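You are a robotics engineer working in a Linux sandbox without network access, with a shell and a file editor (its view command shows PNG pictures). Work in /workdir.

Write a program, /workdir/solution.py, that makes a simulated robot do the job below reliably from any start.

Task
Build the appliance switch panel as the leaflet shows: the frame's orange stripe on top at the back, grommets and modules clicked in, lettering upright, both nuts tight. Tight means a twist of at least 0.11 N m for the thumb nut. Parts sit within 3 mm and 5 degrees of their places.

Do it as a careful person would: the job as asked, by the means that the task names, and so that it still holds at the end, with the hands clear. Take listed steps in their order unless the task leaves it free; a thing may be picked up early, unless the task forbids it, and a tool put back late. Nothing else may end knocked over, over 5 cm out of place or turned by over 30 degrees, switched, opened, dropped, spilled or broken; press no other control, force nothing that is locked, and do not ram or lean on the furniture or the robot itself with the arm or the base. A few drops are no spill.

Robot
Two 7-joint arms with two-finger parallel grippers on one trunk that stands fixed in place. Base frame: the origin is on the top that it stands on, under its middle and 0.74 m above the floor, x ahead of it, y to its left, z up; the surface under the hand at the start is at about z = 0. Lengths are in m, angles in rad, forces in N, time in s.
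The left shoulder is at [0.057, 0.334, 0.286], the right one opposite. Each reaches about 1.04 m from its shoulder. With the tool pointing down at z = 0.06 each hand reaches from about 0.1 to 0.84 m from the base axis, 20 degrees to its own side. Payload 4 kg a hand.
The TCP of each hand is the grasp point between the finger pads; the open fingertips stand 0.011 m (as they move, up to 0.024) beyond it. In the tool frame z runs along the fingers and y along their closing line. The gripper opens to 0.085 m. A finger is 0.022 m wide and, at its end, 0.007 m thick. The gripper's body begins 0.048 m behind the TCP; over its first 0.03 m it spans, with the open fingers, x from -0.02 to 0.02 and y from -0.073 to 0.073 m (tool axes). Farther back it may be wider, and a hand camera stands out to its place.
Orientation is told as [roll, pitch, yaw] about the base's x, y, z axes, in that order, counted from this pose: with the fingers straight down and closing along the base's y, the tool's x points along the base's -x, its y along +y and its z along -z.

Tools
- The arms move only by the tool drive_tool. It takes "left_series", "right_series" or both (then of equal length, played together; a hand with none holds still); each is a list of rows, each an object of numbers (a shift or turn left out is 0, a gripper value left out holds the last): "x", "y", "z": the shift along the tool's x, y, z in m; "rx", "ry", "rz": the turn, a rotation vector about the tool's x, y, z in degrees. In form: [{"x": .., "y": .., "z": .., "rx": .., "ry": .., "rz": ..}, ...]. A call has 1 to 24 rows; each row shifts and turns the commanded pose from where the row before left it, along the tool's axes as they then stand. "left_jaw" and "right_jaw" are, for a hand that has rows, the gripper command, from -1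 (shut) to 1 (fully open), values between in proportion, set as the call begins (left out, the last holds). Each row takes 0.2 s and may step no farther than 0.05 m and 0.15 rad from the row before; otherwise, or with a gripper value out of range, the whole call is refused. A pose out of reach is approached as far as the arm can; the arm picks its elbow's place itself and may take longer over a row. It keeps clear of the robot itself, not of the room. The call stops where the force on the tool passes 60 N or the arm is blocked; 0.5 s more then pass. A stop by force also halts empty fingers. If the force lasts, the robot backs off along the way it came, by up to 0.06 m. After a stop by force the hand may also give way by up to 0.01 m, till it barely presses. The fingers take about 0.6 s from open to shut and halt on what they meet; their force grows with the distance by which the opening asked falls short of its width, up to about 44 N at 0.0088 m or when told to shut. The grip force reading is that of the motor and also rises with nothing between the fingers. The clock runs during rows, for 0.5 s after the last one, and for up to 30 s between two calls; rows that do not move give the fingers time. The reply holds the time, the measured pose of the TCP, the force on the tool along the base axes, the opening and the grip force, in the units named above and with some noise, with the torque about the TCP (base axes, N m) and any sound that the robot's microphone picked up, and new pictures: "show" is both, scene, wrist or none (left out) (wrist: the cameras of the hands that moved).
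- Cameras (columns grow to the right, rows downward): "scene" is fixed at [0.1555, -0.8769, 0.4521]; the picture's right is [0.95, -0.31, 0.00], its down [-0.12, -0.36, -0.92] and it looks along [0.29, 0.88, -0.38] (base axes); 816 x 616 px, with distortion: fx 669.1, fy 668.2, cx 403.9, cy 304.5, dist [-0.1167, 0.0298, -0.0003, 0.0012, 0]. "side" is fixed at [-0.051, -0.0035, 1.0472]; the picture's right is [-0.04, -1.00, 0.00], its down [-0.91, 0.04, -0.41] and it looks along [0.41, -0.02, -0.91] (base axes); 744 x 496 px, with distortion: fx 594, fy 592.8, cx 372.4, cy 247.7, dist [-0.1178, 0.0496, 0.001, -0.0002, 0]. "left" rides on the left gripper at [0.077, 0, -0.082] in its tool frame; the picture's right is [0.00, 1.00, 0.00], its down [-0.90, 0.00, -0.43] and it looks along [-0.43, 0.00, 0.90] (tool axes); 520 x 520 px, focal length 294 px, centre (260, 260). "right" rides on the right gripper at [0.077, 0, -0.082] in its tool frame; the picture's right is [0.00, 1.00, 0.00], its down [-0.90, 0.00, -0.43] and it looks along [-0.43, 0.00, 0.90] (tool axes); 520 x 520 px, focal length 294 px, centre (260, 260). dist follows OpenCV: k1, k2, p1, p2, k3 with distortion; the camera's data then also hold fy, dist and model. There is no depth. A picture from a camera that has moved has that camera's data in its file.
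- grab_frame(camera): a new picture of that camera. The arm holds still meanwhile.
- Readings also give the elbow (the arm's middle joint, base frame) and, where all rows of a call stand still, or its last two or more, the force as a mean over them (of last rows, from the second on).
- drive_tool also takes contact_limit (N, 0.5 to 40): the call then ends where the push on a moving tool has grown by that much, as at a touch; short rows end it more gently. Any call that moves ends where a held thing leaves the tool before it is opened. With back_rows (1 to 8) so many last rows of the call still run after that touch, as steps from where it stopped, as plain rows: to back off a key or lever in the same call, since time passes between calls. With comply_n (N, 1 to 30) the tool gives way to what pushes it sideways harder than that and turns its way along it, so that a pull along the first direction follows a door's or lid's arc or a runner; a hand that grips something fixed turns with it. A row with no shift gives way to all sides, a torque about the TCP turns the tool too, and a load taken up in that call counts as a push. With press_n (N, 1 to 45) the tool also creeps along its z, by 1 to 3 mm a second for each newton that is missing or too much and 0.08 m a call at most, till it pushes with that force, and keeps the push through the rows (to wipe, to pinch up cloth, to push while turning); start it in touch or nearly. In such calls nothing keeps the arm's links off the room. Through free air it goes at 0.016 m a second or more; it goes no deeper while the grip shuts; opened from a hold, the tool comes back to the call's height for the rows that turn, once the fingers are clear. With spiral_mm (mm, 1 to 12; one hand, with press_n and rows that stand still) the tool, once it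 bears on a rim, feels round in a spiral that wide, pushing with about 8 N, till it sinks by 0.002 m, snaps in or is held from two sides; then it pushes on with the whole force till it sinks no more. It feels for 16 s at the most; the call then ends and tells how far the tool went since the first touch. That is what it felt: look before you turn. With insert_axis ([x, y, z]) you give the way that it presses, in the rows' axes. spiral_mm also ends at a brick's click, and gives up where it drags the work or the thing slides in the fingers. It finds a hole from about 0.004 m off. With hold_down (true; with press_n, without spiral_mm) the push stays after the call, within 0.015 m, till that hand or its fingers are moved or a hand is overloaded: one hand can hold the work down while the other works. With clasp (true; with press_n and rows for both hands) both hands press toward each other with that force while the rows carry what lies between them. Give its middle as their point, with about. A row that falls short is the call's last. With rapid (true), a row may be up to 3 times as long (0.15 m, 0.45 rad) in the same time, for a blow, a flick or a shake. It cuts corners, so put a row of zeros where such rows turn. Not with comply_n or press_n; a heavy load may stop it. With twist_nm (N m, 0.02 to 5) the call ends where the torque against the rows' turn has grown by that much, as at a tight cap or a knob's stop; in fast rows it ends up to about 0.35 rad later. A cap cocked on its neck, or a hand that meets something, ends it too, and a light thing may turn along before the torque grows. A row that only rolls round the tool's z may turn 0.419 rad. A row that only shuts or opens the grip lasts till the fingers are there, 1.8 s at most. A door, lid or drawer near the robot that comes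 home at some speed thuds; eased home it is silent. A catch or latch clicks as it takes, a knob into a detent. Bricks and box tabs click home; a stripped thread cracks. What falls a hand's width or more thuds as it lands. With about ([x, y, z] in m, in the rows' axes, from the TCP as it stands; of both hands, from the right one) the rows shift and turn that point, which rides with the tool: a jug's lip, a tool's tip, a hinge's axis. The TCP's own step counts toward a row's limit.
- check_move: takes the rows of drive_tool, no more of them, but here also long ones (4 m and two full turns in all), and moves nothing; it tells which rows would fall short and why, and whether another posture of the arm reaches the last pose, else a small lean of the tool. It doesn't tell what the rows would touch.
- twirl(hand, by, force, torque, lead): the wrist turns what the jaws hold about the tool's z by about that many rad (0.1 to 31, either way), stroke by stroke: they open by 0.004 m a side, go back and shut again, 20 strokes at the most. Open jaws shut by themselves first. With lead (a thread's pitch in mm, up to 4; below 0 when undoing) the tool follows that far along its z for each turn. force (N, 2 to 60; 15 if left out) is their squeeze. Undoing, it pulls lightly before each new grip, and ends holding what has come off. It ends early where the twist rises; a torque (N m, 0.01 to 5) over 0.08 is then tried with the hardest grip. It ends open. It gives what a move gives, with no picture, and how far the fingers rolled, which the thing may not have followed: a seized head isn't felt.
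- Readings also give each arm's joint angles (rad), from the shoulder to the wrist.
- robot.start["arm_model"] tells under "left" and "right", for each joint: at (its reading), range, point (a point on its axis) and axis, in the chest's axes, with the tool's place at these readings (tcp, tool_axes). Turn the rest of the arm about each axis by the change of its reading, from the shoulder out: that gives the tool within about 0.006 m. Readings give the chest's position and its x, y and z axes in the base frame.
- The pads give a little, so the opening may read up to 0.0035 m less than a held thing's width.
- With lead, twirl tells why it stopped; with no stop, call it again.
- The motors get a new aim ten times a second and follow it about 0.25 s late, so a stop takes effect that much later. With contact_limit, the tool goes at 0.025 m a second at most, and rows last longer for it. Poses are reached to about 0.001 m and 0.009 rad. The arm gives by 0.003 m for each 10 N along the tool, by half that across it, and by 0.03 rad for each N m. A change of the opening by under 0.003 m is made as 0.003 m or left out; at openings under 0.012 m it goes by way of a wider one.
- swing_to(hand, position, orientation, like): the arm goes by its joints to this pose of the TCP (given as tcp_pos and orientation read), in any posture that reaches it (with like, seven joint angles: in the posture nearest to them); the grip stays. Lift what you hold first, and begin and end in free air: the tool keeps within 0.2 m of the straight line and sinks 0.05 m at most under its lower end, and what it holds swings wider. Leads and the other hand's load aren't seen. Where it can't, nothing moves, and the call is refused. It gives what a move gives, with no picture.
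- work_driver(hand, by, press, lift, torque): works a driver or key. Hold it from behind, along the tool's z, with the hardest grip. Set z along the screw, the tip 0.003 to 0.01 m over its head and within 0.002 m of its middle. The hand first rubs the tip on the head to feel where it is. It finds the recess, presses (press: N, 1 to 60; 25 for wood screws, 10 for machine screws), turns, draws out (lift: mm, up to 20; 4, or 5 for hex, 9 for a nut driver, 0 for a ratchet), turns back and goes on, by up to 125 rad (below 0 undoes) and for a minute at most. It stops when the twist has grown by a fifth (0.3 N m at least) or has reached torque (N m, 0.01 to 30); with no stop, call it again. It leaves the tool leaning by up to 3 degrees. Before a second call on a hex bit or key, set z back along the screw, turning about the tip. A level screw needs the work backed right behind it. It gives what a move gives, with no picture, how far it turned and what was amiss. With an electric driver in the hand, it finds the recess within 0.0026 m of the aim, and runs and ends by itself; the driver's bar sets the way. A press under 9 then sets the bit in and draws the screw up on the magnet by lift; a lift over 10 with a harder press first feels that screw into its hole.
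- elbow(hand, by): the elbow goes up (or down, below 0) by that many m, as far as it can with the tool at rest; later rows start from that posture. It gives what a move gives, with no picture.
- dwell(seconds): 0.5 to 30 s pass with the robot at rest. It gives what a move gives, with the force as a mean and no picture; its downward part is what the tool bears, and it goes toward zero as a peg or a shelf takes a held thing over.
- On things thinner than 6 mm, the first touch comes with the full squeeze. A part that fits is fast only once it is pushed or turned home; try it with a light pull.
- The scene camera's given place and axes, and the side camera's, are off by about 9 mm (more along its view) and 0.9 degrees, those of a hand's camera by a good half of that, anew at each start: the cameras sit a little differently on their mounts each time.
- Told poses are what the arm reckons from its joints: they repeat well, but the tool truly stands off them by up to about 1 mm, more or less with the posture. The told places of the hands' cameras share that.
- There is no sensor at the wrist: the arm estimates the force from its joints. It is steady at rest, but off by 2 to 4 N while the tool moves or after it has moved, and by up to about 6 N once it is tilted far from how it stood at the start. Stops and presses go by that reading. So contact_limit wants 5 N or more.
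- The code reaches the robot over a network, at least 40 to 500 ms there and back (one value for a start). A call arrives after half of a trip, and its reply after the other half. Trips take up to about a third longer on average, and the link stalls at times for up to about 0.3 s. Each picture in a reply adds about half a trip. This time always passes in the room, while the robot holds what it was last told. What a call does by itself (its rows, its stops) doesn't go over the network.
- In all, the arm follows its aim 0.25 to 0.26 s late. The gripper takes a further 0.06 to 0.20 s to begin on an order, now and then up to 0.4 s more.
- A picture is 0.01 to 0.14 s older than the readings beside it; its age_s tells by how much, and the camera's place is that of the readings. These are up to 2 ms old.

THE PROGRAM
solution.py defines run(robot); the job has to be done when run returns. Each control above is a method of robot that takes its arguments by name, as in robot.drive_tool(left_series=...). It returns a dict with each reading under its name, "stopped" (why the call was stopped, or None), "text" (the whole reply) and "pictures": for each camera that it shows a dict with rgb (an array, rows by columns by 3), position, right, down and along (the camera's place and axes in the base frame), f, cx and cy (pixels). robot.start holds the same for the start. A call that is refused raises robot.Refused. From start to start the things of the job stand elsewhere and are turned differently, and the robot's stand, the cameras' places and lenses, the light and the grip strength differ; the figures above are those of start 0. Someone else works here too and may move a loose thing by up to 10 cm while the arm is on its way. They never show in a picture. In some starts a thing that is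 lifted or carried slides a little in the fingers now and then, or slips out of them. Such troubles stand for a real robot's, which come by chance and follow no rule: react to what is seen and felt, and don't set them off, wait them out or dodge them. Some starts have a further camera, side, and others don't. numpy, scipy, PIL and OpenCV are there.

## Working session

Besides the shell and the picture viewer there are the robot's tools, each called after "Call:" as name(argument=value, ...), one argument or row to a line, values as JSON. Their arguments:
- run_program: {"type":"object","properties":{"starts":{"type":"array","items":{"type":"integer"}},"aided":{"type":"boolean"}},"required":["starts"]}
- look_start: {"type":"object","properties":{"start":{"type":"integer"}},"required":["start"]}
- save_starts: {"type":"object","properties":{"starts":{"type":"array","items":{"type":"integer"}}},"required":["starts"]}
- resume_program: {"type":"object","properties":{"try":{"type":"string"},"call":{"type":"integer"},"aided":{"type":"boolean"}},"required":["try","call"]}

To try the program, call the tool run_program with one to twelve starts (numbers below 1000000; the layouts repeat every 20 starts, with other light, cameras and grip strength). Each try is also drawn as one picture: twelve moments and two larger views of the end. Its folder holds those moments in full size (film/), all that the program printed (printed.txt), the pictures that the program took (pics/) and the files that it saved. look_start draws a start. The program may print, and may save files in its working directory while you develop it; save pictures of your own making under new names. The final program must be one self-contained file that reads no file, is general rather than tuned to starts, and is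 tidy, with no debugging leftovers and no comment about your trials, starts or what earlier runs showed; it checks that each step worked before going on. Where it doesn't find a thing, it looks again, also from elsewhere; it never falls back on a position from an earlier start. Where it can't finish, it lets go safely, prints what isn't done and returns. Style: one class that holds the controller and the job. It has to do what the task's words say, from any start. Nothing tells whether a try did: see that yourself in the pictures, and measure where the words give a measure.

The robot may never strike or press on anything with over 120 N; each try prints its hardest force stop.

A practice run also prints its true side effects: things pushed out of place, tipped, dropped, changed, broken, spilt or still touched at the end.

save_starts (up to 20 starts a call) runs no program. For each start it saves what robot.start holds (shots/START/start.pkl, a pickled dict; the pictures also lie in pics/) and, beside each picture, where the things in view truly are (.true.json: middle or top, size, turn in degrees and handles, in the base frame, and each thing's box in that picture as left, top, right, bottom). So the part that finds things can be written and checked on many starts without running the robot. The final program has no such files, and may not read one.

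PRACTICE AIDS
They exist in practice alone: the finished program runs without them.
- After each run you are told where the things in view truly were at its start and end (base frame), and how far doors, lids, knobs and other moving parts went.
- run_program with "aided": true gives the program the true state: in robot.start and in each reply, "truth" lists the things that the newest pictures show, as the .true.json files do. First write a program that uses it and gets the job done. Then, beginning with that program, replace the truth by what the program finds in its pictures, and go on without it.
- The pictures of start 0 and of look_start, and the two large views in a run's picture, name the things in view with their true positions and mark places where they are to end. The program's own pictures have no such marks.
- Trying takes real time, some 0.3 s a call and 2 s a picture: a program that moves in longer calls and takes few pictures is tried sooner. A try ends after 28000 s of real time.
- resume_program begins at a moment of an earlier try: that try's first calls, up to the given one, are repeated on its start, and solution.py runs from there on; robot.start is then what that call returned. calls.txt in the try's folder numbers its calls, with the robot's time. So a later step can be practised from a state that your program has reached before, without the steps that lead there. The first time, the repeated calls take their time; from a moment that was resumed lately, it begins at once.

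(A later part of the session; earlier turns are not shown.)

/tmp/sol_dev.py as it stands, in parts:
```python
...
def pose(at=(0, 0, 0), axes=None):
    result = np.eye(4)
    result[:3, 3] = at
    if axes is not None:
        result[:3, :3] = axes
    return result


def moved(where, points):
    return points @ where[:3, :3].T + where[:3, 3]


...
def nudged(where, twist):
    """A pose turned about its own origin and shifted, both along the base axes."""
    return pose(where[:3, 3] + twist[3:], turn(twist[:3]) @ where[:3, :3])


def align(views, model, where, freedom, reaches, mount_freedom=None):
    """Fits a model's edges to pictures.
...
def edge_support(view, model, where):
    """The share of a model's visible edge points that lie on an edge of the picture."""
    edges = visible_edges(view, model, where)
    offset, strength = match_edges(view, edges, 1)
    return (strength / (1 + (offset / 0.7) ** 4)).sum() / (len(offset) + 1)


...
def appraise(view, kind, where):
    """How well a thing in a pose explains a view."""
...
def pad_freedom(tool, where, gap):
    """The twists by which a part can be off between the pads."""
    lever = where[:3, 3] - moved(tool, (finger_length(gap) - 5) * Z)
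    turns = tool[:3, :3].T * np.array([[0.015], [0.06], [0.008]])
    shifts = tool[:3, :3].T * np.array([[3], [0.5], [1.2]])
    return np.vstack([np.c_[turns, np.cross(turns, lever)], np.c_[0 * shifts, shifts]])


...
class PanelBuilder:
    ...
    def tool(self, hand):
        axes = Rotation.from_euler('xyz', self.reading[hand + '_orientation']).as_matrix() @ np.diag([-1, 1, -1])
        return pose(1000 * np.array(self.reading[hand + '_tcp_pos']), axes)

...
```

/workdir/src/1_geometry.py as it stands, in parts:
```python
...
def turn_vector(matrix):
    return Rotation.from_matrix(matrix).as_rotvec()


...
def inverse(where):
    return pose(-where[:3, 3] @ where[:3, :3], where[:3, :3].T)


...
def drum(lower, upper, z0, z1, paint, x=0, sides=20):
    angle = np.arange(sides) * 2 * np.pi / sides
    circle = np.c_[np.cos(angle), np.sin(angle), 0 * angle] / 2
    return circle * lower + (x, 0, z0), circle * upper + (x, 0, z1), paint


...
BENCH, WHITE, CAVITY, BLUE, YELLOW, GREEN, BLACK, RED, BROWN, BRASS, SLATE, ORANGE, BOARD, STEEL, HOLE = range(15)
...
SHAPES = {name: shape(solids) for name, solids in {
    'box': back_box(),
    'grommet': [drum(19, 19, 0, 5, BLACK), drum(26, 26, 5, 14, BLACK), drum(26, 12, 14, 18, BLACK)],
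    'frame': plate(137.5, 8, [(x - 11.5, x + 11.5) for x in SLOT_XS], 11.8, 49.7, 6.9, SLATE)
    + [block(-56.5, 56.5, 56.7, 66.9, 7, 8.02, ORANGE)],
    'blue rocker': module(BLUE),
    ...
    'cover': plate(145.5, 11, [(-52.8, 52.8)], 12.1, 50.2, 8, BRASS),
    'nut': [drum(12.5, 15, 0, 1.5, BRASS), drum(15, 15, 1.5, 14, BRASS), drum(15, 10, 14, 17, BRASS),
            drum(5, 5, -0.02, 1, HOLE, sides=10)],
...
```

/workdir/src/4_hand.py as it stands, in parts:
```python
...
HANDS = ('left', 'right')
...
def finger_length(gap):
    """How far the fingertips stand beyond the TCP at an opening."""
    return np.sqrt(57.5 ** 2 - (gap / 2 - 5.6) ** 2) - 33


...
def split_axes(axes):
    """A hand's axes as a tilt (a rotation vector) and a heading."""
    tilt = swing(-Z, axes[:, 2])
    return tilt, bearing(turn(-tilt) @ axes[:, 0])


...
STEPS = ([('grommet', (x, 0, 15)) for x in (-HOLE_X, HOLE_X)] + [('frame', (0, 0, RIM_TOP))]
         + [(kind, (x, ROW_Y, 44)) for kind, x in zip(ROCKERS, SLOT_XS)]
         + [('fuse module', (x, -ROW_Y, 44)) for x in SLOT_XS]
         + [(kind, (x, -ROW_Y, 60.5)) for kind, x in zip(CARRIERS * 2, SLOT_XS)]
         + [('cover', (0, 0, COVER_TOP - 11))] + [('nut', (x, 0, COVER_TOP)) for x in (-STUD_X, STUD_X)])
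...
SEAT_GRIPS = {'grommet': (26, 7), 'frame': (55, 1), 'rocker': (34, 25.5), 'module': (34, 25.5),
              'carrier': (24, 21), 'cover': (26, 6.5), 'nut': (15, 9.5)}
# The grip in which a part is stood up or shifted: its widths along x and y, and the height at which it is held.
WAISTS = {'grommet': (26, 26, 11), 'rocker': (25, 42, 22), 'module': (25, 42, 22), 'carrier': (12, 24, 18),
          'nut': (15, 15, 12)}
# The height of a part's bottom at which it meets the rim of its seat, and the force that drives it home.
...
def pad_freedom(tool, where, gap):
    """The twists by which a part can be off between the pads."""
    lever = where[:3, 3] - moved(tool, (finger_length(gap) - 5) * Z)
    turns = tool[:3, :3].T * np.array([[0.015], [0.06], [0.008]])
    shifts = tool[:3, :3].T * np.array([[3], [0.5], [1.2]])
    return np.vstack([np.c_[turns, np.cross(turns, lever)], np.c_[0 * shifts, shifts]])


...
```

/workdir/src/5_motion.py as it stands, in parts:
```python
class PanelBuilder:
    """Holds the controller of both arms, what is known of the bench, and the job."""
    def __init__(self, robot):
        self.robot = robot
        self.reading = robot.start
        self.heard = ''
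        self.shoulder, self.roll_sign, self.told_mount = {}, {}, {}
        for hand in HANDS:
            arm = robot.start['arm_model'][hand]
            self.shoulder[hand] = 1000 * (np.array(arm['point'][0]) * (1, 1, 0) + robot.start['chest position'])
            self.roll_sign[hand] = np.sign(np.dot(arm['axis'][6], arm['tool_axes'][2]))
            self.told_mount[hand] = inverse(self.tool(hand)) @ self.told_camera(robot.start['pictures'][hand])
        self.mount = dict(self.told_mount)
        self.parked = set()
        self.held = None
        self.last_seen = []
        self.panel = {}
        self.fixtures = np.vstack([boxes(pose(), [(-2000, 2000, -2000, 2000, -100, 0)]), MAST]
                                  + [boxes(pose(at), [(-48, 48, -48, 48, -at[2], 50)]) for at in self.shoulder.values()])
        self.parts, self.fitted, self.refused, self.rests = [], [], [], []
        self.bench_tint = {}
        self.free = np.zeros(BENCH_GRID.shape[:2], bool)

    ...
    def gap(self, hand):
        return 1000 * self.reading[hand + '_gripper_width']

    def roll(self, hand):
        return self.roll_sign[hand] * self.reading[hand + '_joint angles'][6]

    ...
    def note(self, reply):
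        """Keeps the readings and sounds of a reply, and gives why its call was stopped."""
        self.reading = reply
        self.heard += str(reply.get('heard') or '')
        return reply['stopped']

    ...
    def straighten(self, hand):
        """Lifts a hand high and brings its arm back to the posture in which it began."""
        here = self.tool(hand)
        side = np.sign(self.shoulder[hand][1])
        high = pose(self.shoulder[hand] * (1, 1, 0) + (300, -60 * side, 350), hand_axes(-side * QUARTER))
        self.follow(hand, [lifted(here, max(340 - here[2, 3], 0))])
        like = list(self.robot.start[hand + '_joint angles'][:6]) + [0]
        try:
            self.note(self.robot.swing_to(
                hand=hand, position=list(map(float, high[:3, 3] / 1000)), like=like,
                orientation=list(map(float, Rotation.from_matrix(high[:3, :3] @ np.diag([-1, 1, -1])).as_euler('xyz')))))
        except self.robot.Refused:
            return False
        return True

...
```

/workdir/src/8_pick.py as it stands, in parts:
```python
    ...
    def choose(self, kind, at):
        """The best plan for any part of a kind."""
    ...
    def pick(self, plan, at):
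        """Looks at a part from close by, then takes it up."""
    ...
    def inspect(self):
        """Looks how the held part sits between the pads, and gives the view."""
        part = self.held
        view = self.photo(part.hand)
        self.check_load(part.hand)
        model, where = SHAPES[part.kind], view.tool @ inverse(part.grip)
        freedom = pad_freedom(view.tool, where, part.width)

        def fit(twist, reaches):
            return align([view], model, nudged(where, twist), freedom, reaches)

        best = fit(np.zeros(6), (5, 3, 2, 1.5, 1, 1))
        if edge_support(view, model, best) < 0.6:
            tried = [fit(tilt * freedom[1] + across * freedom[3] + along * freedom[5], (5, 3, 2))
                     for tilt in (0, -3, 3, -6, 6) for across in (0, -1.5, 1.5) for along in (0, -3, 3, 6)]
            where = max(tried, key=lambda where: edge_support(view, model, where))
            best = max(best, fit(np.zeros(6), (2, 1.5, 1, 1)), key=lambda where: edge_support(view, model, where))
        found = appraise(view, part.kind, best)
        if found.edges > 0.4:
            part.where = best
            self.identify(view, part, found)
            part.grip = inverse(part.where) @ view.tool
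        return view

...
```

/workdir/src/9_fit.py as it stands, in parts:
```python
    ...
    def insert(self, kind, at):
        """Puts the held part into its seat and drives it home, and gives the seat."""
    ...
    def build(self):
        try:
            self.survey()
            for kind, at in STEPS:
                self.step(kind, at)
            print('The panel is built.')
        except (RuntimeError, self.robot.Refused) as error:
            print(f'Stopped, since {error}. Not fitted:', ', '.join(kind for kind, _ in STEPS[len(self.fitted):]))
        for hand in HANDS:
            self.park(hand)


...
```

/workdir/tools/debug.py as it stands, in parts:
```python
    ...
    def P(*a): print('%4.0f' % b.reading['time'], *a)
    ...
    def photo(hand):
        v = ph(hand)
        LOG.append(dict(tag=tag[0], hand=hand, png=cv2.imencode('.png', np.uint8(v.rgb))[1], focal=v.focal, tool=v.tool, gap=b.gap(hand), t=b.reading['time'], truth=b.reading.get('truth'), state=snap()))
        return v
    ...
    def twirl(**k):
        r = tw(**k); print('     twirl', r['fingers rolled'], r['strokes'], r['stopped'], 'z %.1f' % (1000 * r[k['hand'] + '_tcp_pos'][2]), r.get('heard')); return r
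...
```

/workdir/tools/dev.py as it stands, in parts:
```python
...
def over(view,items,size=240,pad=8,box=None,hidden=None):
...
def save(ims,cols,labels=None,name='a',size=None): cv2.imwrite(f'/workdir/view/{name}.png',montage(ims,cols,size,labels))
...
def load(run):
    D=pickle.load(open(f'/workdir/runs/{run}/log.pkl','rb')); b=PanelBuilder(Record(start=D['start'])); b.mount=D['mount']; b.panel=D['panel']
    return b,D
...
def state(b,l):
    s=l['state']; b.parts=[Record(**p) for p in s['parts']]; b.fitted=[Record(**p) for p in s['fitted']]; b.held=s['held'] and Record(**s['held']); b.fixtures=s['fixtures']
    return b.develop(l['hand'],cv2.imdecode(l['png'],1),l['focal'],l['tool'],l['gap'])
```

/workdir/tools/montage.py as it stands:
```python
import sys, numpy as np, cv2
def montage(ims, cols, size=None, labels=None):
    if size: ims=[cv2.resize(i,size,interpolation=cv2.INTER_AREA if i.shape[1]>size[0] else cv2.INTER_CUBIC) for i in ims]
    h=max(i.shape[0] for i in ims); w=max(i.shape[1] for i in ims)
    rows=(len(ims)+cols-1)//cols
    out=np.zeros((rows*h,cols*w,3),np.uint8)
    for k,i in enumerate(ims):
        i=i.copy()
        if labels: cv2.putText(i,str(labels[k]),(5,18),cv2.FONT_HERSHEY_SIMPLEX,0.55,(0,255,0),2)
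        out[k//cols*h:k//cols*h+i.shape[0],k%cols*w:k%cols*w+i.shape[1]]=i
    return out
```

```bash
cd /workdir; cat tools/debug.py tools/dev.py tools/mk.sh; ls runs; ls runs/011_start1 | head -30
```

```text
def run(robot):
    import time, pickle, traceback, zlib
    np.set_printoptions(precision=1, suppress=True, linewidth=200)
    b = PanelBuilder(robot); LOG = []; t0 = time.time(); c0 = time.process_time(); tag = ['']
    def P(*a): print('%4.0f' % b.reading['time'], *a)
    def wrap(name, after=None, before=None):
        f = getattr(b, name)
        def g(*a, **k):
            old = tag[0]; tag[0] = name
            pre = before(*a, **k) if before else None
            try: r = f(*a, **k)
            finally: tag[0] = old
            if after: after(r, pre, *a, **k)
            return r
        setattr(b, name, g)
    def snap(): return dict(parts=[dict(vars(p)) for p in b.parts], fitted=[dict(vars(p)) for p in b.fitted], held=b.held and dict(vars(b.held)), fixtures=b.fixtures)
    ph = b.photo
    def photo(hand):
        v = ph(hand)
        LOG.append(dict(tag=tag[0], hand=hand, png=cv2.imencode('.png', np.uint8(v.rgb))[1], focal=v.focal, tool=v.tool, gap=b.gap(hand), t=b.reading['time'], truth=b.reading.get('truth'), state=snap()))
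        return v
    b.photo = photo
    def dlt(A, B):
        d = inverse(A) @ B
        return '%s %s' % (d[:3, 3], np.degrees(turn_vector(d[:3, :3])))
    def desc(p): return '%s@%s^%.1f' % (p.kind, p.where[:2, 3].round().astype(int), p.where[2, 2])
    wrap('survey', lambda r, pre: P('SURVEY', len(LOG), 'pics, panel', b.panel['left'][:3, 3], b.panel['right'][:3, 3], 'missing', {k: b.missing(k) for k in KEY_PAINT if b.missing(k)}, 'real %.0f' % (time.time() - t0)))
    wrap('choose', lambda r, pre, kind, at: P('PLAN', kind, r and '%s %s %s cost %.1f lean %.0f' % (desc(r.part), r.hand, 'direct' if r.direct else 'STAGE', r.cost, np.degrees(np.arccos(min(-r.tool[2, 2], 1))))))
    wrap('pick', lambda r, pre, plan, at: P('  picked gap %.1f' % b.gap(plan.hand), 'moved %.1f' % apart(pre, plan.part.where)[0], '#%d' % (len(LOG) - 1)), lambda plan, at: plan.part.where)
    wrap('inspect', lambda v, pre: P('  inhand', dlt(inverse(pre), inverse(b.held.grip)), 'e%.2f' % edge_support(v, SHAPES[b.held.kind], v.tool @ inverse(b.held.grip)), '#%d' % (len(LOG) - 1)), lambda: b.held.grip)
    wrap('seat_in', lambda r, pre, view, kind, at: P('  seat', dlt(b.panel[view.hand] @ pose(at), r)))
    wrap('lower', lambda r, pre, hand, goal, entry: P('  lower rise %.1f' % r, (b.tool(hand) - goal)[:2, 3], b.heard, str(b.reading['stopped'])[:30]))
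    wrap('press', lambda r, pre, hand, goal, force, **o: P('  press', o, 'rise %.1f' % r, (b.tool(hand) - goal)[:2, 3], b.heard, str(b.reading['stopped'])[:60]))
    wrap('seen_in_seat', lambda r, pre, hand, part, seat: P('  SEATED' if r else '  NOT SEATED', dlt(seat, part.where), '#%d' % (len(LOG) - 1)))
    wrap('set_down', lambda r, pre: P('  set down', desc(b.parts[-1])))
    wrap('straighten', lambda r, pre, hand: P('  straighten', hand, r))
    wrap('look')
    tw = robot.twirl
    def twirl(**k):
        r = tw(**k); print('     twirl', r['fingers rolled'], r['strokes'], r['stopped'], 'z %.1f' % (1000 * r[k['hand'] + '_tcp_pos'][2]), r.get('heard')); return r
    robot.twirl = twirl
    cm = robot.check_move
    def chk(**k):
        r = cm(**k)
        if 'fall short' in r['text']: P('  check', tag[0], r['text'][:150])
        return r
    robot.check_move = chk
    nt = b.note
    def note(reply):
        s = nt(reply)
        if s and tag[0] not in ('lower', 'set_down') and 'twist' not in s: P('  stop in', tag[0], s[:110])
        if reply.get('heard') and tag[0] not in ('lower', 'press'): P('  heard in', tag[0], reply['heard'])
        return s
    b.note = note
    try: b.build()
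    except Exception: traceback.print_exc(file=__import__('sys').stdout)
    finally:
        P('END fitted', len(b.fitted), 'pics', len(LOG), 'real %.0f cpu %.0f' % (time.time() - t0, time.process_time() - c0))
        pickle.dump(dict(log=LOG, start={k: v for k, v in robot.start.items()}, mount=b.mount, panel=b.panel, free=b.free, state=snap()), open('log.pkl', 'wb'))
import sys,pickle,json,time,glob,os; sys.path.insert(0,'/workdir/tools')
import numpy as np, cv2
from montage import montage
np.set_printoptions(precision=2,suppress=True,linewidth=170)
src=''.join(open(f).read() for f in sorted(glob.glob('/workdir/src/[0-9]*.py')))
open('/tmp/sol_dev.py','w').write(src); sys.path.insert(0,'/tmp')
from sol_dev import *
def over(view,items,size=240,pad=8,box=None,hidden=None):
    uv=[visible_edges(view,SHAPES[k] if isinstance(k,str) else k,T).pixels for k,T in items]
    uv=np.vstack(uv) if uv else np.zeros((0,2))
    if box is None:
        if not len(uv): box=(260,260,520)
        else: c=(uv.max(0)+uv.min(0))/2; box=(c[0],c[1],np.ptp(uv,axis=0).max()+2*pad)
    k=size/box[2]; A=np.array([[-k,0,size/2+k*box[0]],[0,-k,size/2+k*box[1]]])
    im=cv2.warpAffine(np.clip(view.rgb[...,::-1],0,255).astype('u1'),A,(size,size),flags=cv2.INTER_CUBIC)
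    im=(255*(im/255.)**0.8).astype('u1')
    for q in uv@A[:,:2].T+A[:,2]: cv2.circle(im,tuple(int(round(a*8)) for a in q),6,(255,0,255),-1,cv2.LINE_AA,3)
    return im
def save(ims,cols,labels=None,name='a',size=None): cv2.imwrite(f'/workdir/view/{name}.png',montage(ims,cols,size,labels))
def rawview(p):
    A=Rotation.from_matrix(np.stack([p['right'],p['down'],p['along']],1)).as_matrix()
    v=Record(rgb=p['rgb'].astype('f4'),camera=pose(np.array(p['position'])*1000,A),focal=p['f'],centre=np.array([259.5,259.5]),likeness={})
    v.hidden=np.zeros((520,520),bool); v.hidden[305:,:160]=1; v.hidden[305:,360:]=1; v.hidden[470:]=1
    v.tints=tints(v.rgb); uv=np.stack(np.meshgrid(np.arange(0,520.,4),np.arange(0,520.,4)),-1); P=ground(v,uv,0)
    m=(P[...,0]>100)&(P[...,0]<580)&(abs(P[...,1])<550)&~v.hidden[::4,::4]; v.bench=np.median(v.tints[::4,::4][m],0)
    return v
def truthpose(t):
    n=t['name'];k=[k for k in SHAPES if all(w in n for w in k.split())][0]
    if 'rocker' in n: k=' '.join(n.split()[:2])
    if 'carrier' in n: k=n.split()[0]+' carrier'
    c=np.array(t['centre'])*1000;y=np.radians(t['yaw'])
    R=turn(Z*y) if t['tilt']<45 else turn(Z*(y+np.pi))@turn(Y*np.radians(t['tilt']))
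    return k,pose(c-R@SHAPES[k].middle,R)
def show(c): return '%s %s yaw %.0f up %.2f shown %.2f match %.2f leak %.2f worth %.2f edges %.2f'%(c.kind,np.round(c.where[:3,3]),np.degrees(bearing(c.where[:3,0] if abs(c.where[2,2])>.7 else c.where[:3,2])),c.where[2,2],c.shown,c.match,c.leak,c.worth,c.edges)
COLS=np.array([(120,140,160),(255,255,255),(128,128,0),(255,0,0),(0,230,230),(0,160,0),(40,40,40),(0,0,255),(30,60,120),(0,140,200),(150,80,150),(0,100,255),(255,0,255),(255,200,170),(90,90,90)],'u1')
def classes(v,paints=(BENCH,WHITE,BLUE,YELLOW,GREEN,BLACK,RED,BROWN,BRASS,SLATE,ORANGE,BOARD)):
    L=np.stack([likeness(v,p) for p in paints],2); im=COLS[np.array(paints)[L.argmax(2)]].copy(); im[L.max(2)<0.5]=(0,255,128); im[v.hidden]//=3
    return im[::-1,::-1].copy()
def load(run):
    D=pickle.load(open(f'/workdir/runs/{run}/log.pkl','rb')); b=PanelBuilder(Record(start=D['start'])); b.mount=D['mount']; b.panel=D['panel']
    return b,D
def dview(b,l): return b.develop(l['hand'],l['rgb'],l['focal'],l['tool'],l['gap'])
def drawboxes(im,v,B,col=(0,255,0)):
    for bx in B:
        P,d=project(v,box_corners(bx))
        for i in range(8):
            for k in (1,2,4):
                if not i&k and d[i]>1 and d[i|k]>1: cv2.line(im,tuple(int(a) for a in P[i]),tuple(int(a) for a in P[i|k]),col,1)
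    return im
def bgr(v): return np.ascontiguousarray(v.rgb[...,::-1].astype('u1'))
def state(b,l):
    s=l['state']; b.parts=[Record(**p) for p in s['parts']]; b.fitted=[Record(**p) for p in s['fitted']]; b.held=s['held'] and Record(**s['held']); b.fixtures=s['fixtures']
    return b.develop(l['hand'],cv2.imdecode(l['png'],1),l['focal'],l['tool'],l['gap'])
#!/bin/bash
# usage: mk.sh [extra files]  -> builds /workdir/solution.py
cat /workdir/src/[0-9]*.py "$@" > /workdir/solution.py; python3 -m py_compile /workdir/solution.py
002_start0
003_start20
004_start0
005_start0
006_start0
007_start0
008_start0
009_start1
010_start11
010_start14
010_start16
010_start7
010_start9
011_start1
calls.txt
film
film.png
log.pkl
pics
printed.txt
solution.py
```

```bash
cd /workdir; sed 's/stopped in row.*//' runs/011_start1/printed.txt | tail -60; grep -n twirl runs/011_start1/calls.txt | cut -c1-600; ls runs/00*/calls.txt; grep -l twirl runs/*/calls.txt
```

```text
1308   inhand [0.3 0.1 0.7] [ 0.2  1.3 -0. ] e0.74 #139
1308   seat [-0.2  0.1  0.1] [-0.  -0.   0.1]
1310   lower rise 24.1 [-1.  -0.1]  
1313   inhand [0.2 0.  0.3] [ 0.1 -0.   0. ] e0.79 #140
1313   seat [-0.1  0.   0.2] [-0. -0. -0.]
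1315   lower rise 24.4 [ 0.1 -0.5]  
the nut would not go into its seat; trying again
1319   inhand [-5.3 -0.1 -1.4] [ 0.  15.6 -0.2] e0.81 #141
1327   set down nut@[325 230]^1.0
1327 PLAN nut nut@[325 230]^1.0 right direct cost 0.0 lean 0
1338   picked gap 14.5 moved 1.0 #142
1341   inhand [ 1.1 -0.2  0.3] [-0.  -2.4 -0. ] e0.71 #143
1341   seat [-0.1  0.2  0.1] [ 0. -0. -0.]
1344   lower rise 21.8 [-0.1 -0. ]  
1346   inhand [0.7 0.  0.7] [ 0.1 -1.  -0. ] e0.66 #144
1346   seat [-0.1  0.1  0.2] [ 0.  0. -0.]
1349   lower rise 22.4 [ 0.1 -0.2]  
1351   inhand [0.6 0.  0.7] [ 0.  -0.5 -0. ] e0.69 #145
1351   seat [-0.4  0.1  0.3] [-0.  0. -0.]
1354   lower rise 23.0 [0.3 0. ]  
1356   inhand [0.2 0.  0.5] [ 0.   0.7 -0. ] e0.77 #146
1356   seat [-0.2  0.1  0.1] [-0.  0.  0.]
1358   lower rise 23.7 [-0.1 -0.2]  
the nut would not go into its seat; trying again
1363   inhand [-0.  -0.1  0.1] [ 0.2  0.7 -0. ] e0.72 #147
1370   set down nut@[290 230]^1.0
1370 PLAN nut nut@[290 230]^1.0 right direct cost 0.0 lean 0
1377   picked gap 14.5 moved 2.1 #148
1380   inhand [ 1.2 -0.1  0.7] [ 0.3 -1.7  0. ] e0.72 #149
1380   seat [-0.1  0.1  0.1] [ 0.  -0.   0.1]
1383   lower rise 21.4 [0.1 0.2]  
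1385   inhand [0.5 0.  0.4] [-0.  -0.6  0. ] e0.70 #150
1385   seat [-0.1 -0.   0. ] [ 0. -0. -0.]
1388   lower rise 22.3 [ 0.4 -0.1]  
1391   inhand [ 0.4 -0.1  0.7] [ 0.1  1.  -0. ] e0.68 #151
1391   seat [-0.1 -0.   0.1] [-0. -0. -0.]
1393   lower rise 22.4 [ 0.4 -0. ]  
1396   inhand [0.5 0.  0.7] [0.1 0.1 0. ] e0.70 #152
1396   seat [-0.3 -0.2  0.1] [ 0. -0. -0.]
1398   lower rise 23.3 [ 0.2 -0.4]  
the nut would not go into its seat; trying again
1402   inhand [-2.6 -0.  -1.1] [-0.1  7.  -0. ] e0.73 #153
1409   set down nut@[325 230]^1.0
1409 PLAN nut nut@[325 230]^1.0 right direct cost 0.0 lean 0
1416   picked gap 14.5 moved 0.6 #154
1420   inhand [ 0.4 -0.2  0.1] [ 0.1 -3.4  0. ] e0.72 #155
1420   seat [-0.1 -0.   0.2] [ 0.  -0.  -0.1]
1422   lower rise 20.7 [-0.2 -0.2]  
1425   inhand [ 0.2 -0.1  0.1] [ 0.1 -0.5 -0. ] e0.74 #156
1425   seat [-0.1 -0.   0.3] [-0.  0. -0.]
1427   lower rise 20.5 [-0.4 -0.3]  
1430   inhand [0.3 0.1 0.2] [ 0.  -0.6 -0. ] e0.71 #157
1430   seat [-0.   0.1  0.2] [-0.  0. -0.]
1432   lower rise 21.0 [-0.5  0.2]  
1435   inhand [-0.3  0.1 -0.1] [ 0.1  0.6 -0. ] e0.75 #158
1435   seat [-0.  -0.2  0.2] [ 0.  0. -0.]
1437   lower rise 20.8 [ 0.1 -0.3]  
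the nut would not go into its seat; trying again
Stopped, since the nut could not be fitted. Not fitted: nut, nut
1443 END fitted 16 pics 159 real 1719 cpu 125
563:563 871.4 s twirl
565:565 874.4 s twirl
567:567 877.5 s twirl
569:569 880.5 s twirl
571:571 883.5 s twirl
573:573 886.5 s twirl
575:575 889.6 s twirl
577:577 892.6 s twirl
runs/002_start0/calls.txt
runs/003_start20/calls.txt
runs/004_start0/calls.txt
runs/005_start0/calls.txt
runs/006_start0/calls.txt
runs/007_start0/calls.txt
runs/008_start0/calls.txt
runs/009_start1/calls.txt
runs/008_start0/calls.txt
runs/011_start1/calls.txt
```

```bash
cd /workdir; sed 's/stopped in row.*//' runs/011_start1/printed.txt | grep -n -B14 -A22 "twirl 9" | cut -c1-220; sed -n 548,566p runs/011_start1/calls.txt | cut -c1-200; grep -n twirl runs/008_start0/calls.txt; grep -n -i -A3 "twirl\|rolled" runs/008_start0/printed.txt | cut -c1-400 | head -60; grep -n -B12 -A25 twirl runs/008_start0/solution.py | head -120
```

```text
135- 763   press {} rise -0.3 [ 0.3 -0.1]  None
136- 767   SEATED [-0.3  0.1  1.1] [ 0.3 -1.4 -0.6] #74
137- 767 PLAN cover cover@[ 513 -201]^1.0 right direct cost 0.7 lean 1
138- 782   picked gap 26.0 moved 3.0 #75
139- 782   check  right hand would fall short: row 2, 3 (row 2: joint 1 at its end (1 is at the shoulder); short by 0.026 m and 0.017 rad; another posture of the arm re
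140- 789   straighten right True
141- 793   inhand [ 0.7 -0.3  1.1] [-0.3  0.1 -0.1] e0.61 #76
142- 793   seat [-0.5  0.4  0.2] [-0.  -0.   0.1]
143- 801   SEATED [-0.9  0.5 -0.8] [0.1 0.3 0.2] #77
144- 801 PLAN nut nut@[486  -6]^1.0 right direct cost 0.0 lean 0
145- 815   picked gap 15.6 moved 0.9 #78
146- 820   inhand [ 1.4 -0.2  0.8] [-0.  -2.7  0. ] e0.78 #79
147- 820   seat [-0.5  0.2  0.1] [-0. -0.  0.]
148- 827   lower rise 5.6 [-0.2  1. ]  
149:     twirl 9.163 4 the grip shut on nothing z 116.9 None
150- 871   stop in  the grip shut on nothing
151-     twirl 0.0 0 the jaws are shut, and hold nothing z 116.8 None
152- 874   stop in  the jaws are shut, and hold nothing
153-     twirl 0.0 0 the jaws are shut, and hold nothing z 116.8 None
154- 878   stop in  the jaws are shut, and hold nothing
155-     twirl 0.0 0 the jaws are shut, and hold nothing z 116.8 None
156- 880   stop in  the jaws are shut, and hold nothing
157-     twirl 0.0 0 the jaws are shut, and hold nothing z 116.8 None
158- 884   stop in  the jaws are shut, and hold nothing
159-     twirl 0.0 0 the jaws are shut, and hold nothing z 116.8 None
160- 886   stop in  the jaws are shut, and hold nothing
161-     twirl 0.0 0 the jaws are shut, and hold nothing z 116.8 None
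162- 890   stop in  the jaws are shut, and hold nothing
163-     twirl 0.0 0 the jaws are shut, and hold nothing z 116.8 None
164- 893   stop in  the jaws are shut, and hold nothing
165- 897   NOT SEATED [-0.7 -0.   3.7] [-0.2 -0.1  0.1] #80
166-the nut does not sit as it should; trying again
167- 897 PLAN nut nut@[498 141]^1.0 right direct cost 0.7 lean 0
168- 909   picked gap 15.6 moved 1.1 #81
169- 914   inhand [ 1.6 -0.2  1.2] [ 0.  -1.9 -0. ] e0.71 #82
170- 914   seat [-0.3  0.1  0.1] [ 0. -0. -0.]
171- 916   lower rise 21.8 [-0.1  0.3]  
548 807.6 s drive_tool
549 810.0 s drive_tool
550 811.1 s drive_tool
551 812.2 s drive_tool
552 813.2 s drive_tool
553 814.7 s drive_tool
554 814.9 s check_move
555 818.9 s drive_tool
556 819.8 s drive_tool
557 820.9 s drive_tool
558 822.0 s drive_tool
559 823.1 s drive_tool
560 824.1 s drive_tool
561 825.2 s drive_tool
562 826.6 s drive_tool
563 871.4 s twirl
564 872.3 s drive_tool
565 874.4 s twirl
566 875.3 s drive_tool
156:156 264.2 s twirl
158:158 324.9 s twirl
160:160 347.6 s twirl
162:162 359.0 s twirl
163:163 425.1 s twirl
164:164 459.8 s twirl
2:twirl t 264.2 p [ 364.5 -100.6  106.4] o [-0.01, 0.0, 1.981] F [-1.4, 0.6, 0.5] M [0.09, -0.26, 0.02] w 0.0236 g 0.0  ['fingers rolled: 17.977', 'strokes: 6'] ['fingers rolled', 'strokes']
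3-.47, 0.31]
4-left_wrist_torque: [0.33, -0.27, -0.13]
5-left_gripper_width: 0.056
--
20:fingers rolled: 17.977
21-strokes: 6
22:twirl t 324.9 p [ 365.  -100.8  106. ] o [0.0, -0.001, -0.127] F [-0.1, 1.0, 0.0] M [0.02, -0.45, 0.08] w 0.0224 g 0.0  ['fingers rolled: 14.661', 'strokes: 6'] ['fingers rolled', 'strokes']
23-51, 0.39]
24-left_wrist_torque: [0.33, -0.27, -0.12]
25-left_gripper_width: 0.056
--
40:fingers rolled: 14.661
41-strokes: 6
42:twirl t 347.6 p [ 364.8 -100.4  104.9] o [-0.004, 0.0, 1.597] F [-1.6, 0.5, 0.1] M [-0.02, -0.46, -0.01] w 0.0224 g 0.1 STOP:the twist at the wrist rose to the torque asked for ['fingers rolled: 1.257', 'strokes: 3', 'stopped: the twist at the wrist rose to the torque asked for'] ['fingers rolled', 'strokes']
43-r_width: 0.056
44-left_grip_force: 0.0
45-left_joint angles: [-2.154, 0.429, -1.733, 1.874, 0.431, 1.361, 1.881]
--
58:fingers rolled: 1.257
59-strokes: 3
60-stopped: the twist at the wrist rose to the torque asked for
61:twirl t 359.0 p [ 364.8 -100.4  104.8] o [-0.002, 0.0, 1.459] F [-1.2, 0.3, 0.7] M [0.18, -0.68, 0.21] w 0.0224 g 0.1 STOP:the twist at the wrist rose to the torque asked for ['fingers rolled: 0.035', 'strokes: 2', 'stopped: the twist at the wrist rose to the torque asked for'] ['fingers rolled', 'strokes']
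62:twirl t 425.1 p [ 364.7 -100.8  103.9] o [-0.003, 0.009, 1.839] F [-1.0, -0.4, 1.1] M [0.35, -0.48, 0.02] w 0.0232 g 0.2 STOP:the twist at the wrist rose to the torque asked for ['fingers rolled: 5.027', 'strokes: 8', 'stopped: the twist at the wrist rose to the torque asked for'] ['fingers rolled', 'strokes']
63:twirl t 459.8 p [ 364.9 -101.1  104.4] o [0.002, 0.007, 2.12] F [-1.5, 1.5, -0.3] M [-0.06, -0.61, 0.13] w 0.0236 g 0.0  ['fingers rolled: 6.004', 'strokes: 4'] ['fingers rolled', 'strokes']
1-import sys; sys.path.insert(0,'/workdir/tools')
2-from base import *
3-mm=lambda *a:np.array(a)/1000
4-def run(robot):
5-    x=X(robot); h='right'; Z={'x':0.}
6-    x.last=robot.dwell(seconds=0.5)
7-    x.go(h,mm(364.8,-100.7,109),hold=2); brief(x.last,h,'start')
8-    for i in range(3):
9:        x.last=robot.twirl(hand=h,by=31,force=15,torque=0.16,lead=1.25); brief(x.last,h,'twirl'); print(x.last['text'][-700:])
10-        x.grab(h,'tw')
11-    for tq in (0.25,0.4,0.7):
12:        x.last=robot.twirl(hand=h,by=6,force=15,torque=tq,lead=1.25); brief(x.last,h,'twirl')
13-    q,_=x.pose(h); x.go(h,q+[0,0,0.08]); x.look(h,mm(364.8,-100.7,80),0.16,rpy(0,-0.5,0),'after')
14-    x.save()
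```

```bash
cd /workdir; export OMP_NUM_THREADS=1
python3 - <<'E'
import re
p='src/1_geometry.py'; s=open(p).read()
s=s.replace("[drum(19, 19, 0, 5, BLACK), drum(26, 26, 5, 14, BLACK), drum(26, 12, 14, 18, BLACK)]","[drum(19, 19, 0, 4.6, BLACK), drum(26.3, 26.3, 4.6, 13.6, BLACK), drum(26.3, 12, 13.6, 18, BLACK)]")
s=s.replace("[drum(12.5, 15, 0, 1.5, BRASS), drum(15, 15, 1.5, 14, BRASS), drum(15, 10, 14, 17, BRASS),","[drum(13, 15.5, 0, 1.5, BRASS), drum(15.5, 15.5, 1.5, 14, BRASS), drum(15.5, 10.2, 14, 17.6, BRASS),")
open(p,'w').write(s)
E
cat > /tmp/ih.py <<'E'
exec(open('/workdir/tools/dev.py').read())
b,D=load('011_start1')
def dlt(A,B):
    d=inverse(A)@B; return '%s %s'%(d[:3,3].round(1),np.degrees(turn_vector(d[:3,:3])).round(1))
for i,l in enumerate(D['log'][:84]):
    if l['tag']!='inspect': continue
    v=state(b,l); p=b.held; m=SHAPES[p.kind]; w=v.tool@inverse(p.grip)
    F=pad_freedom(v.tool,w,p.width)
    T=F*np.array([0.6,0.25,1,0.33,0.8,0.33])[:,None]
    a=align([v],m,w,T,(3,2,1.5,1,1)); c=align([v],m,w,F,(5,3,2,1.5,1,1))
    print(i,p.kind,'e0 %.2f'%edge_support(v,m,w),'| tight',dlt(inverse(p.grip),inverse(v.tool)@a),'%.2f'%edge_support(v,m,a),'| loose',dlt(inverse(p.grip),inverse(v.tool)@c),'%.2f'%edge_support(v,m,c))
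E
python3 /tmp/ih.py
```

```text
18 grommet e0 0.70 | tight [-0.2 -0.2 -0.1] [ 0.1  0.  -0. ] 0.87 | loose [-0.5 -0.2 -0.3] [ 0.3  0.2 -0. ] 0.87
21 grommet e0 0.76 | tight [-0.  -0.3 -0. ] [-0.  -0.4  0. ] 0.87 | loose [ 0.1 -0.3  0.1] [-0.  -0.7  0. ] 0.87
24 frame e0 0.53 | tight [ 0.   0.2 -0.3] [ 0.1 -0.2  0.3] 0.62 | loose [ 0.   0.2 -0.4] [ 0.  -0.2  0.3] 0.62
27 blue rocker e0 0.62 | tight [-0.  -0.3  0. ] [-0.2  0.5 -0.1] 0.82 | loose [-0.  -0.3  0.1] [-0.3  0.5 -0. ] 0.82
30 yellow rocker e0 0.38 | tight [-0.2  0.1 -0.9] [-0.2  0.4 -0.1] 0.82 | loose [-0.3  0.2 -1. ] [-0.1  0.4 -0.2] 0.83
32 yellow rocker e0 0.75 | tight [ 0.1  0.1 -0.2] [-0.1 -0.1 -0.1] 0.82 | loose [ 0.1  0.1 -0.4] [-0.  -0.2 -0.1] 0.83
34 yellow rocker e0 0.38 | tight [ 0.7 -0.3  0.1] [-0.2 -0.2  0. ] 0.82 | loose [ 0.8 -0.4  0.3] [-0.3 -0.2  0.1] 0.81
37 green rocker e0 0.38 | tight [ 0.6 -0.3 -0.4] [-0.3 -0.2 -0.1] 0.83 | loose [ 0.7 -0.4 -0.4] [-0.4 -0.2  0.1] 0.83
39 green rocker e0 0.40 | tight [ 0.3 -0.3 -0.1] [-0.1  0.4 -0. ] 0.77 | loose [ 0.2 -0.4 -0.2] [-0.2  0.5  0. ] 0.77
42 black rocker e0 0.30 | tight [-0.8 -0.2  0.1] [-0.1  0.5 -0.1] 0.78 | loose [-0.8 -0.3  0.1] [-0.1  0.6 -0.1] 0.78
45 fuse module e0 0.55 | tight [-0.5  0.2  0. ] [0.1 0.2 0.2] 0.78 | loose [-0.7  0.2  0.5] [0.1 0.1 0.2] 0.78
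48 fuse module e0 0.58 | tight [ 0.2 -0.1  0.1] [-0.2  0.4  0.2] 0.73 | loose [ 0.2 -0.2  0. ] [-0.4  0.4  0.1] 0.73
51 fuse module e0 0.58 | tight [-0.  -0.1  0. ] [0.1 0.8 0.1] 0.78 | loose [-0.1 -0.1 -0.2] [0.2 1.1 0.3] 0.75
53 fuse module e0 0.72 | tight [ 0.2 -0.   0.1] [ 0.1 -0.1  0.2] 0.77 | loose [ 0.4 -0.   0.4] [ 0.3 -0.1  0.1] 0.77
56 fuse module e0 0.54 | tight [-0.3  0.1 -0.7] [-0.3 -0.1 -0. ] 0.82 | loose [-0.   0.1 -1. ] [-0.3  0.7 -0.1] 0.90
58 fuse module e0 0.60 | tight [-0.5 -0.2 -0.1] [-0.1  0.3  0. ] 0.69 | loose [-0.7 -0.2 -0.4] [-0.1  0.2  0. ] 0.71
61 brown carrier e0 0.44 | tight [-0.   0.  -0.2] [-0.  -0.3  0. ] 0.64 | loose [ 0.3  0.1 -0.9] [-0.1 -0.1  0.1] 0.65
62 brown carrier e0 0.65 | tight [ 0.1 -0.  -0.1] [-0.1 -0.   0.1] 0.65 | loose [ 0.2 -0.  -0.3] [-0.1  0.1  0.1] 0.65
65 red carrier e0 0.14 | tight [-0.8 -0.2 -0.1] [-0.1  0.2 -0. ] 0.74 | loose [-1.  -0.2 -0.4] [-0.1  0.1  0. ] 0.75
66 red carrier e0 0.75 | tight [-0.  -0.1  0. ] [-0.1 -0.   0. ] 0.77 | loose [-0.  -0.2  0.1] [-0.1  0.   0. ] 0.77
69 brown carrier e0 0.31 | tight [-0.8 -0.   0.1] [0.  0.5 0.1] 0.72 | loose [-0.7 -0.   0.2] [0.1 0.6 0. ] 0.72
72 red carrier e0 0.40 | tight [-0.2  0.2 -0.1] [ 0.1 -0.3 -0.1] 0.81 | loose [-0.1  0.3 -0.3] [ 0.3 -0.3 -0.1] 0.82
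73 red carrier e0 0.78 | tight [-0.1 -0.1 -0. ] [-0.1  0.3 -0. ] 0.78 | loose [-0.1 -0.1 -0.2] [-0.1  0.4 -0. ] 0.79
76 cover e0 0.42 | tight [ 0.5 -0.1  0.5] [ 0.3  0.6 -0.1] 0.54 | loose [ 0.7 -0.3  1.1] [-0.3  0.1 -0.1] 0.61
79 nut e0 0.57 | tight [ 0.4 -0.2  0. ] [0.  0.2 0. ] 0.86 | loose [ 0.9 -0.2  1. ] [ 0.1  0.9 -0. ] 0.93
82 nut e0 0.42 | tight [ 0.4 -0.2  0. ] [-0.   0.2 -0. ] 0.80 | loose [ 0.7 -0.2  0.5] [-0.   0.7 -0. ] 0.83
83 nut e0 0.68 | tight [-0.   0.  -0.1] [0.  0.7 0. ] 0.81 | loose [-0.3  0.  -0.3] [ 0.1  1.3 -0. ] 0.82
```

```bash
cd /workdir; export OMP_NUM_THREADS=1
python3 - <<'E'
p='src/4_hand.py'; s=open(p).read()
s=s.replace("""        self.shoulder, self.roll_sign, self.told_mount = {}, {}, {}
""","""        self.shoulder, self.roll_sign, self.told_mount = {}, {}, {}
        self.first_joints = {hand: list(robot.start[hand + '_joint angles']) for hand in HANDS}
""")
s=s.replace("""    turns = tool[:3, :3].T * np.array([[0.015], [0.06], [0.008]])
    shifts = tool[:3, :3].T * np.array([[3], [0.5], [1.2]])""","""    turns = tool[:3, :3].T * np.array([[0.009], [0.015], [0.008]])
    shifts = tool[:3, :3].T * np.array([[1], [0.4], [0.4]])""")
s=s.replace("'nut': (15, 9.5)}","'nut': (15.5, 7)}").replace("'nut': (15, 15, 12)}","'nut': (15.5, 15.5, 12)}")
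open(p,'w').write(s)
p='src/5_motion.py'; s=open(p).read()
s=s.replace("like = list(self.robot.start[hand + '_joint angles'][:6]) + [0]","like = self.first_joints[hand][:6] + [0]")
open(p,'w').write(s)
p='src/8_pick.py'; s=open(p).read()
a=s.index("        freedom = pad_freedom(view.tool, where, part.width)"); b=s.index("        found = appraise(view, part.kind, best)")
s=s[:a]+'''        firm = pad_freedom(view.tool, where, part.width)
        loose = firm * np.array([[1.5], [4], [1], [3], [1.2], [3]])

        def support(where):
            return edge_support(view, model, where)

        best = align([view], model, where, firm, (3, 2, 1.5, 1, 1))
        tried = [align([view], model, where, loose, (5, 3, 2))]
        if support(best) < 0.62:
            tried += [align([view], model, nudged(where, (0, tilt, 0, across, 0, along) @ loose), loose, (5, 3, 2))
                      for tilt in (0, -3, 3, -6, 6) for across in (0, -1.5, 1.5) for along in (0, -3, 3, 6)]
        slid = align([view], model, max(tried, key=support), loose, (2, 1.5, 1, 1))
        if support(slid) > support(best) + 0.09:
            best = slid
'''+s[b:]
open(p,'w').write(s)
p='tools/debug.py'; s=open(p).read()
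s=s.replace("""    b = PanelBuilder(robot); LOG = []""","""    RES = globals().get('RESUME')
    if RES:
        D = pickle.load(open('/workdir/runs/%s/log.pkl' % RES[0], 'rb')); l = D['log'][RES[1]]; s = l['state']
        b = PanelBuilder(Record(start=D['start'])); b.robot = robot; b.reading = robot.start; b.mount = D['mount']; b.panel = D['panel']; b.free = D['free']
        b.parts = [Record(**p) for p in s['parts']]; b.fitted = [Record(**p) for p in s['fitted']]; b.held = s['held'] and Record(**s['held']); b.fixtures = s['fixtures']
        for k, v in s.get('more', {}).items(): setattr(b, k, v)
        if 'more' not in s: b.parked = {HANDS[l['hand'] == 'left']}
        b.survey = lambda: None; START = D['start']
    else: b = PanelBuilder(robot); START = dict(robot.start)
    LOG = []""")
s=s.replace("fixtures=b.fixtures)","fixtures=b.fixtures, more=dict(parked=set(b.parked), rests=list(b.rests), bench_tint=dict(b.bench_tint), last_seen=list(b.last_seen)))")
s=s.replace("start={k: v for k, v in robot.start.items()}","start=START")
s=s.replace("    try: b.build()","    try: globals().get('EXPERIMENT', lambda b, P: b.build())(b, P)")
open(p,'w').write(s)
p='src/9_fit.py'; s=open(p).read()
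s=s.replace("            for kind, at in STEPS:\n","            for kind, at in STEPS[len(self.fitted):]:\n")
open(p,'w').write(s)
E
cat > tools/callof.py <<'E'
import sys,pickle
sys.path.insert(0,'/workdir/tools'); run,i=sys.argv[1],int(sys.argv[2])
l=pickle.load(open(f'/workdir/runs/{run}/log.pkl','rb'))['log'][i]
c=[x.split() for x in open(f'/workdir/runs/{run}/calls.txt') if x[0].isdigit()]
print(l['tag'],l['t'],[x for x in c if abs(float(x[1])-l['t'])<0.9])
E
python3 tools/callof.py 011_start1 78
cat > /tmp/exp.py <<'E'

RESUME = ('011_start1', 78)
def EXPERIMENT(b, P):
    kind, at = STEPS[16]
    plan = b.choose(kind, at); b.pick(plan, at); hand = plan.hand
    seat = b.insert(kind, at); part, b.held = b.held, None
    def st(t): P(t, 'tips', (moved(b.tool(hand), finger_length(15.5) * Z) - seat[:3, 3] * (1, 1, 0)), 'tilt', np.degrees(split_axes(b.tool(hand)[:3, :3])[0]), 'roll %.2f' % b.roll(hand), 'gap %.1f' % b.gap(hand), b.reading[hand + '_contact_force'], b.reading[hand + '_wrist_torque'])
    st('in')
    for by in (2.5, 6, 10, 10, 10, 10):
        s = b.note(b.robot.twirl(hand=hand, by=by, force=15, torque=0.2, lead=0.8)); st('tw')
        if b.gap(hand) < 10: break
        b.photo(hand)
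E
tools/mk.sh tools/debug.py /tmp/exp.py
```

```text
pick 806.1 [['545', '805.3', 's', 'drive_tool'], ['546', '806.1', 's', 'drive_tool'], ['547', '806.7', 's', 'check_move']]
```

Call:
resume_program(
  try="011_start1",
  call=546,
)

```text
start 1: the program ran to its end; ended at 1028 s after 31 calls; force stops 0; side effects: none; picture: runs/012_start1/film.png
truly, at the start (base frame, m): grid frame middle [0.219, -0.233, 0.012], turned -74.0 degrees; brown fuse carrier middle [0.385, 0.44, 0.016], turned -49.0 degrees; red fuse carrier middle [0.179, 0.035, 0.016], turned 65.0 degrees; brown fuse carrier middle [0.509, 0.086, 0.016], turned 150.0 degrees; red fuse carrier middle [0.44, 0.329, 0.016], turned -73.0 degrees; brass cover plate middle [0.515, -0.2, 0.017], turned -81.0 degrees; cable grommet middle [0.393, -0.12, 0.009], turned 22.0 degrees; cable grommet middle [0.281, -0.1, 0.009], turned -95.0 degrees; blue rocker module middle [0.476, 0.271, 0.02], turned -107.0 degrees; fuse module middle [0.327, 0.225, 0.018], turned -94.0 degrees; yellow rocker module middle [0.546, 0.401, 0.012], turned 156.0 degrees; fuse module middle [0.312, 0.269, 0.018], turned -90.0 degrees; green rocker module middle [0.492, 0.207, 0.012], turned -115.0 degrees; fuse module middle [0.332, 0.345, 0.012], turned -77.0 degrees; black rocker module middle [0.46, 0.379, 0.02], turned -121.0 degrees; fuse module middle [0.5, 0.5, 0.012], turned 47.0 degrees
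truly, at the end (base frame, m): grid frame middle [0.365, 0.06, 0.062], turned -90.0 degrees; brown fuse carrier middle [0.334, 0.047, 0.076], turned 90.0 degrees; red fuse carrier middle [0.334, 0.021, 0.076], turned 90.0 degrees; brown fuse carrier middle [0.334, 0.099, 0.076], turned 90.0 degrees; red fuse carrier middle [0.334, 0.073, 0.076], turned 90.0 degrees; brass cover plate middle [0.366, 0.06, 0.067], turned -90.0 degrees; cable grommet middle [0.365, 0.086, 0.024], turned 112.0 degrees; cable grommet middle [0.365, 0.034, 0.024], turned -7.0 degrees; blue rocker module middle [0.397, 0.099, 0.064], turned -90.0 degrees; fuse module middle [0.335, 0.099, 0.062], turned -90.0 degrees; yellow rocker module middle [0.397, 0.073, 0.064], turned -90.0 degrees; fuse module middle [0.335, 0.073, 0.062], turned -90.0 degrees; green rocker module middle [0.396, 0.047, 0.064], turned -90.0 degrees; fuse module middle [0.334, 0.021, 0.062], turned 90.0 degrees; black rocker module middle [0.396, 0.021, 0.064], turned -91.0 degrees; fuse module middle [0.334, 0.047, 0.062], turned 90.0 degrees
 806 PLAN nut nut@[486  -6]^1.0 right direct cost 0.0 lean 0
 817   picked gap 15.6 moved 0.8 #0
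 822   inhand [-0.  -0.3  0.1] [-0.  -0.1 -0. ] e0.93 #1
 822   seat [-0.3 -0.   0. ] [ 0. -0.  0.]
 829   lower rise 4.5 [0.2 0.6]  stopped in row 1 (right hand):
 829 in tips [-0.1  0.6 83.8] tilt [-0.2  0.1  0. ] roll -1.06 gap 15.6 [-0.3, 0.5, -0.1] [-0.31, 0.03, 0.04]
     twirl 2.496 2 None z 107.9 None
 837 tw tips [ 0.  -1.1 83.4] tilt [-0.2  0.1  0. ] roll 1.41 gap 24.4 [0.1, 2.5, 1.6] [-0.27, 0.2, -0.03]
     twirl 6.004 4 None z 107.5 None
 870 tw tips [ 0.1 -0.6 83. ] tilt [-0.2  0.5  0. ] roll 1.35 gap 23.9 [-0.6, 1.7, -0.1] [-0.27, -0.02, -0.11]
     twirl 10.001 5 None z 106.9 None
 916 tw tips [-0.4 -0.2 82.4] tilt [-0.5  0.8  0. ] roll 1.95 gap 23.7 [1.0, -0.5, -1.8] [-0.1, 0.16, -0.02]
     twirl 10.001 4 None z 107.2 None
 962 tw tips [-0.3 -0.8 82.7] tilt [-0.4  0.8  0. ] roll 2.46 gap 23.2 [-1.3, 2.6, -0.5] [-0.47, 0.04, 0.03]
     twirl 9.477 5 the twist at the wrist rose to the torque asked for z 107.3 None
1015 tw tips [-0.1  0.2 82.8] tilt [-0.3  1.2  0. ] roll 2.06 gap 22.3 [2.1, 1.7, 0.2] [-0.43, 0.55, 0.01]
     twirl 0.035 2 the twist at the wrist rose to the torque asked for z 107.3 None
1027 tw tips [-0.1  0.1 82.8] tilt [-0.1  1.   0. ] roll 2.14 gap 22.3 [0.2, 0.4, -1.4] [-0.33, 0.13, -0.04]
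1028 END fitted 16 pics 8 real 253 cpu 1
```

```bash
cd /workdir; export OMP_NUM_THREADS=1
cat > /tmp/v.py <<'E'
exec(open('/workdir/tools/dev.py').read())
b,D=load('012_start1'); ims=[]
for i,l in enumerate(D['log']):
    if i<2: continue
    v=state(b,l); seat=b.panel[v.hand]@pose(STEPS[16][1])
    w=align([v],SHAPES['nut'],seat,np.diag([.01,.01,.001,.6,.6,3]),(6,4,3,2,1.5,1,1))
    print(i,(inverse(seat)@w)[:3,3],edge_support(v,SHAPES['nut'],w))
    ims.append(over(v,[('nut',w)],300,pad=60))
save(ims,3)
E
python3 /tmp/v.py
```

```text
2 [ 0.4  -0.06  3.7 ] 0.8459631786138065
3 [0.51 0.   3.05] 0.8288833712332261
4 [ 0.43 -0.29  1.36] 0.8491542503676707
5 [ 0.46 -0.48  0.86] 0.7337179981676364
6 [ 0.47 -0.12 -0.76] 0.8090532076178353
7 [ 0.56 -0.13 -0.59] 0.802092612828521
```

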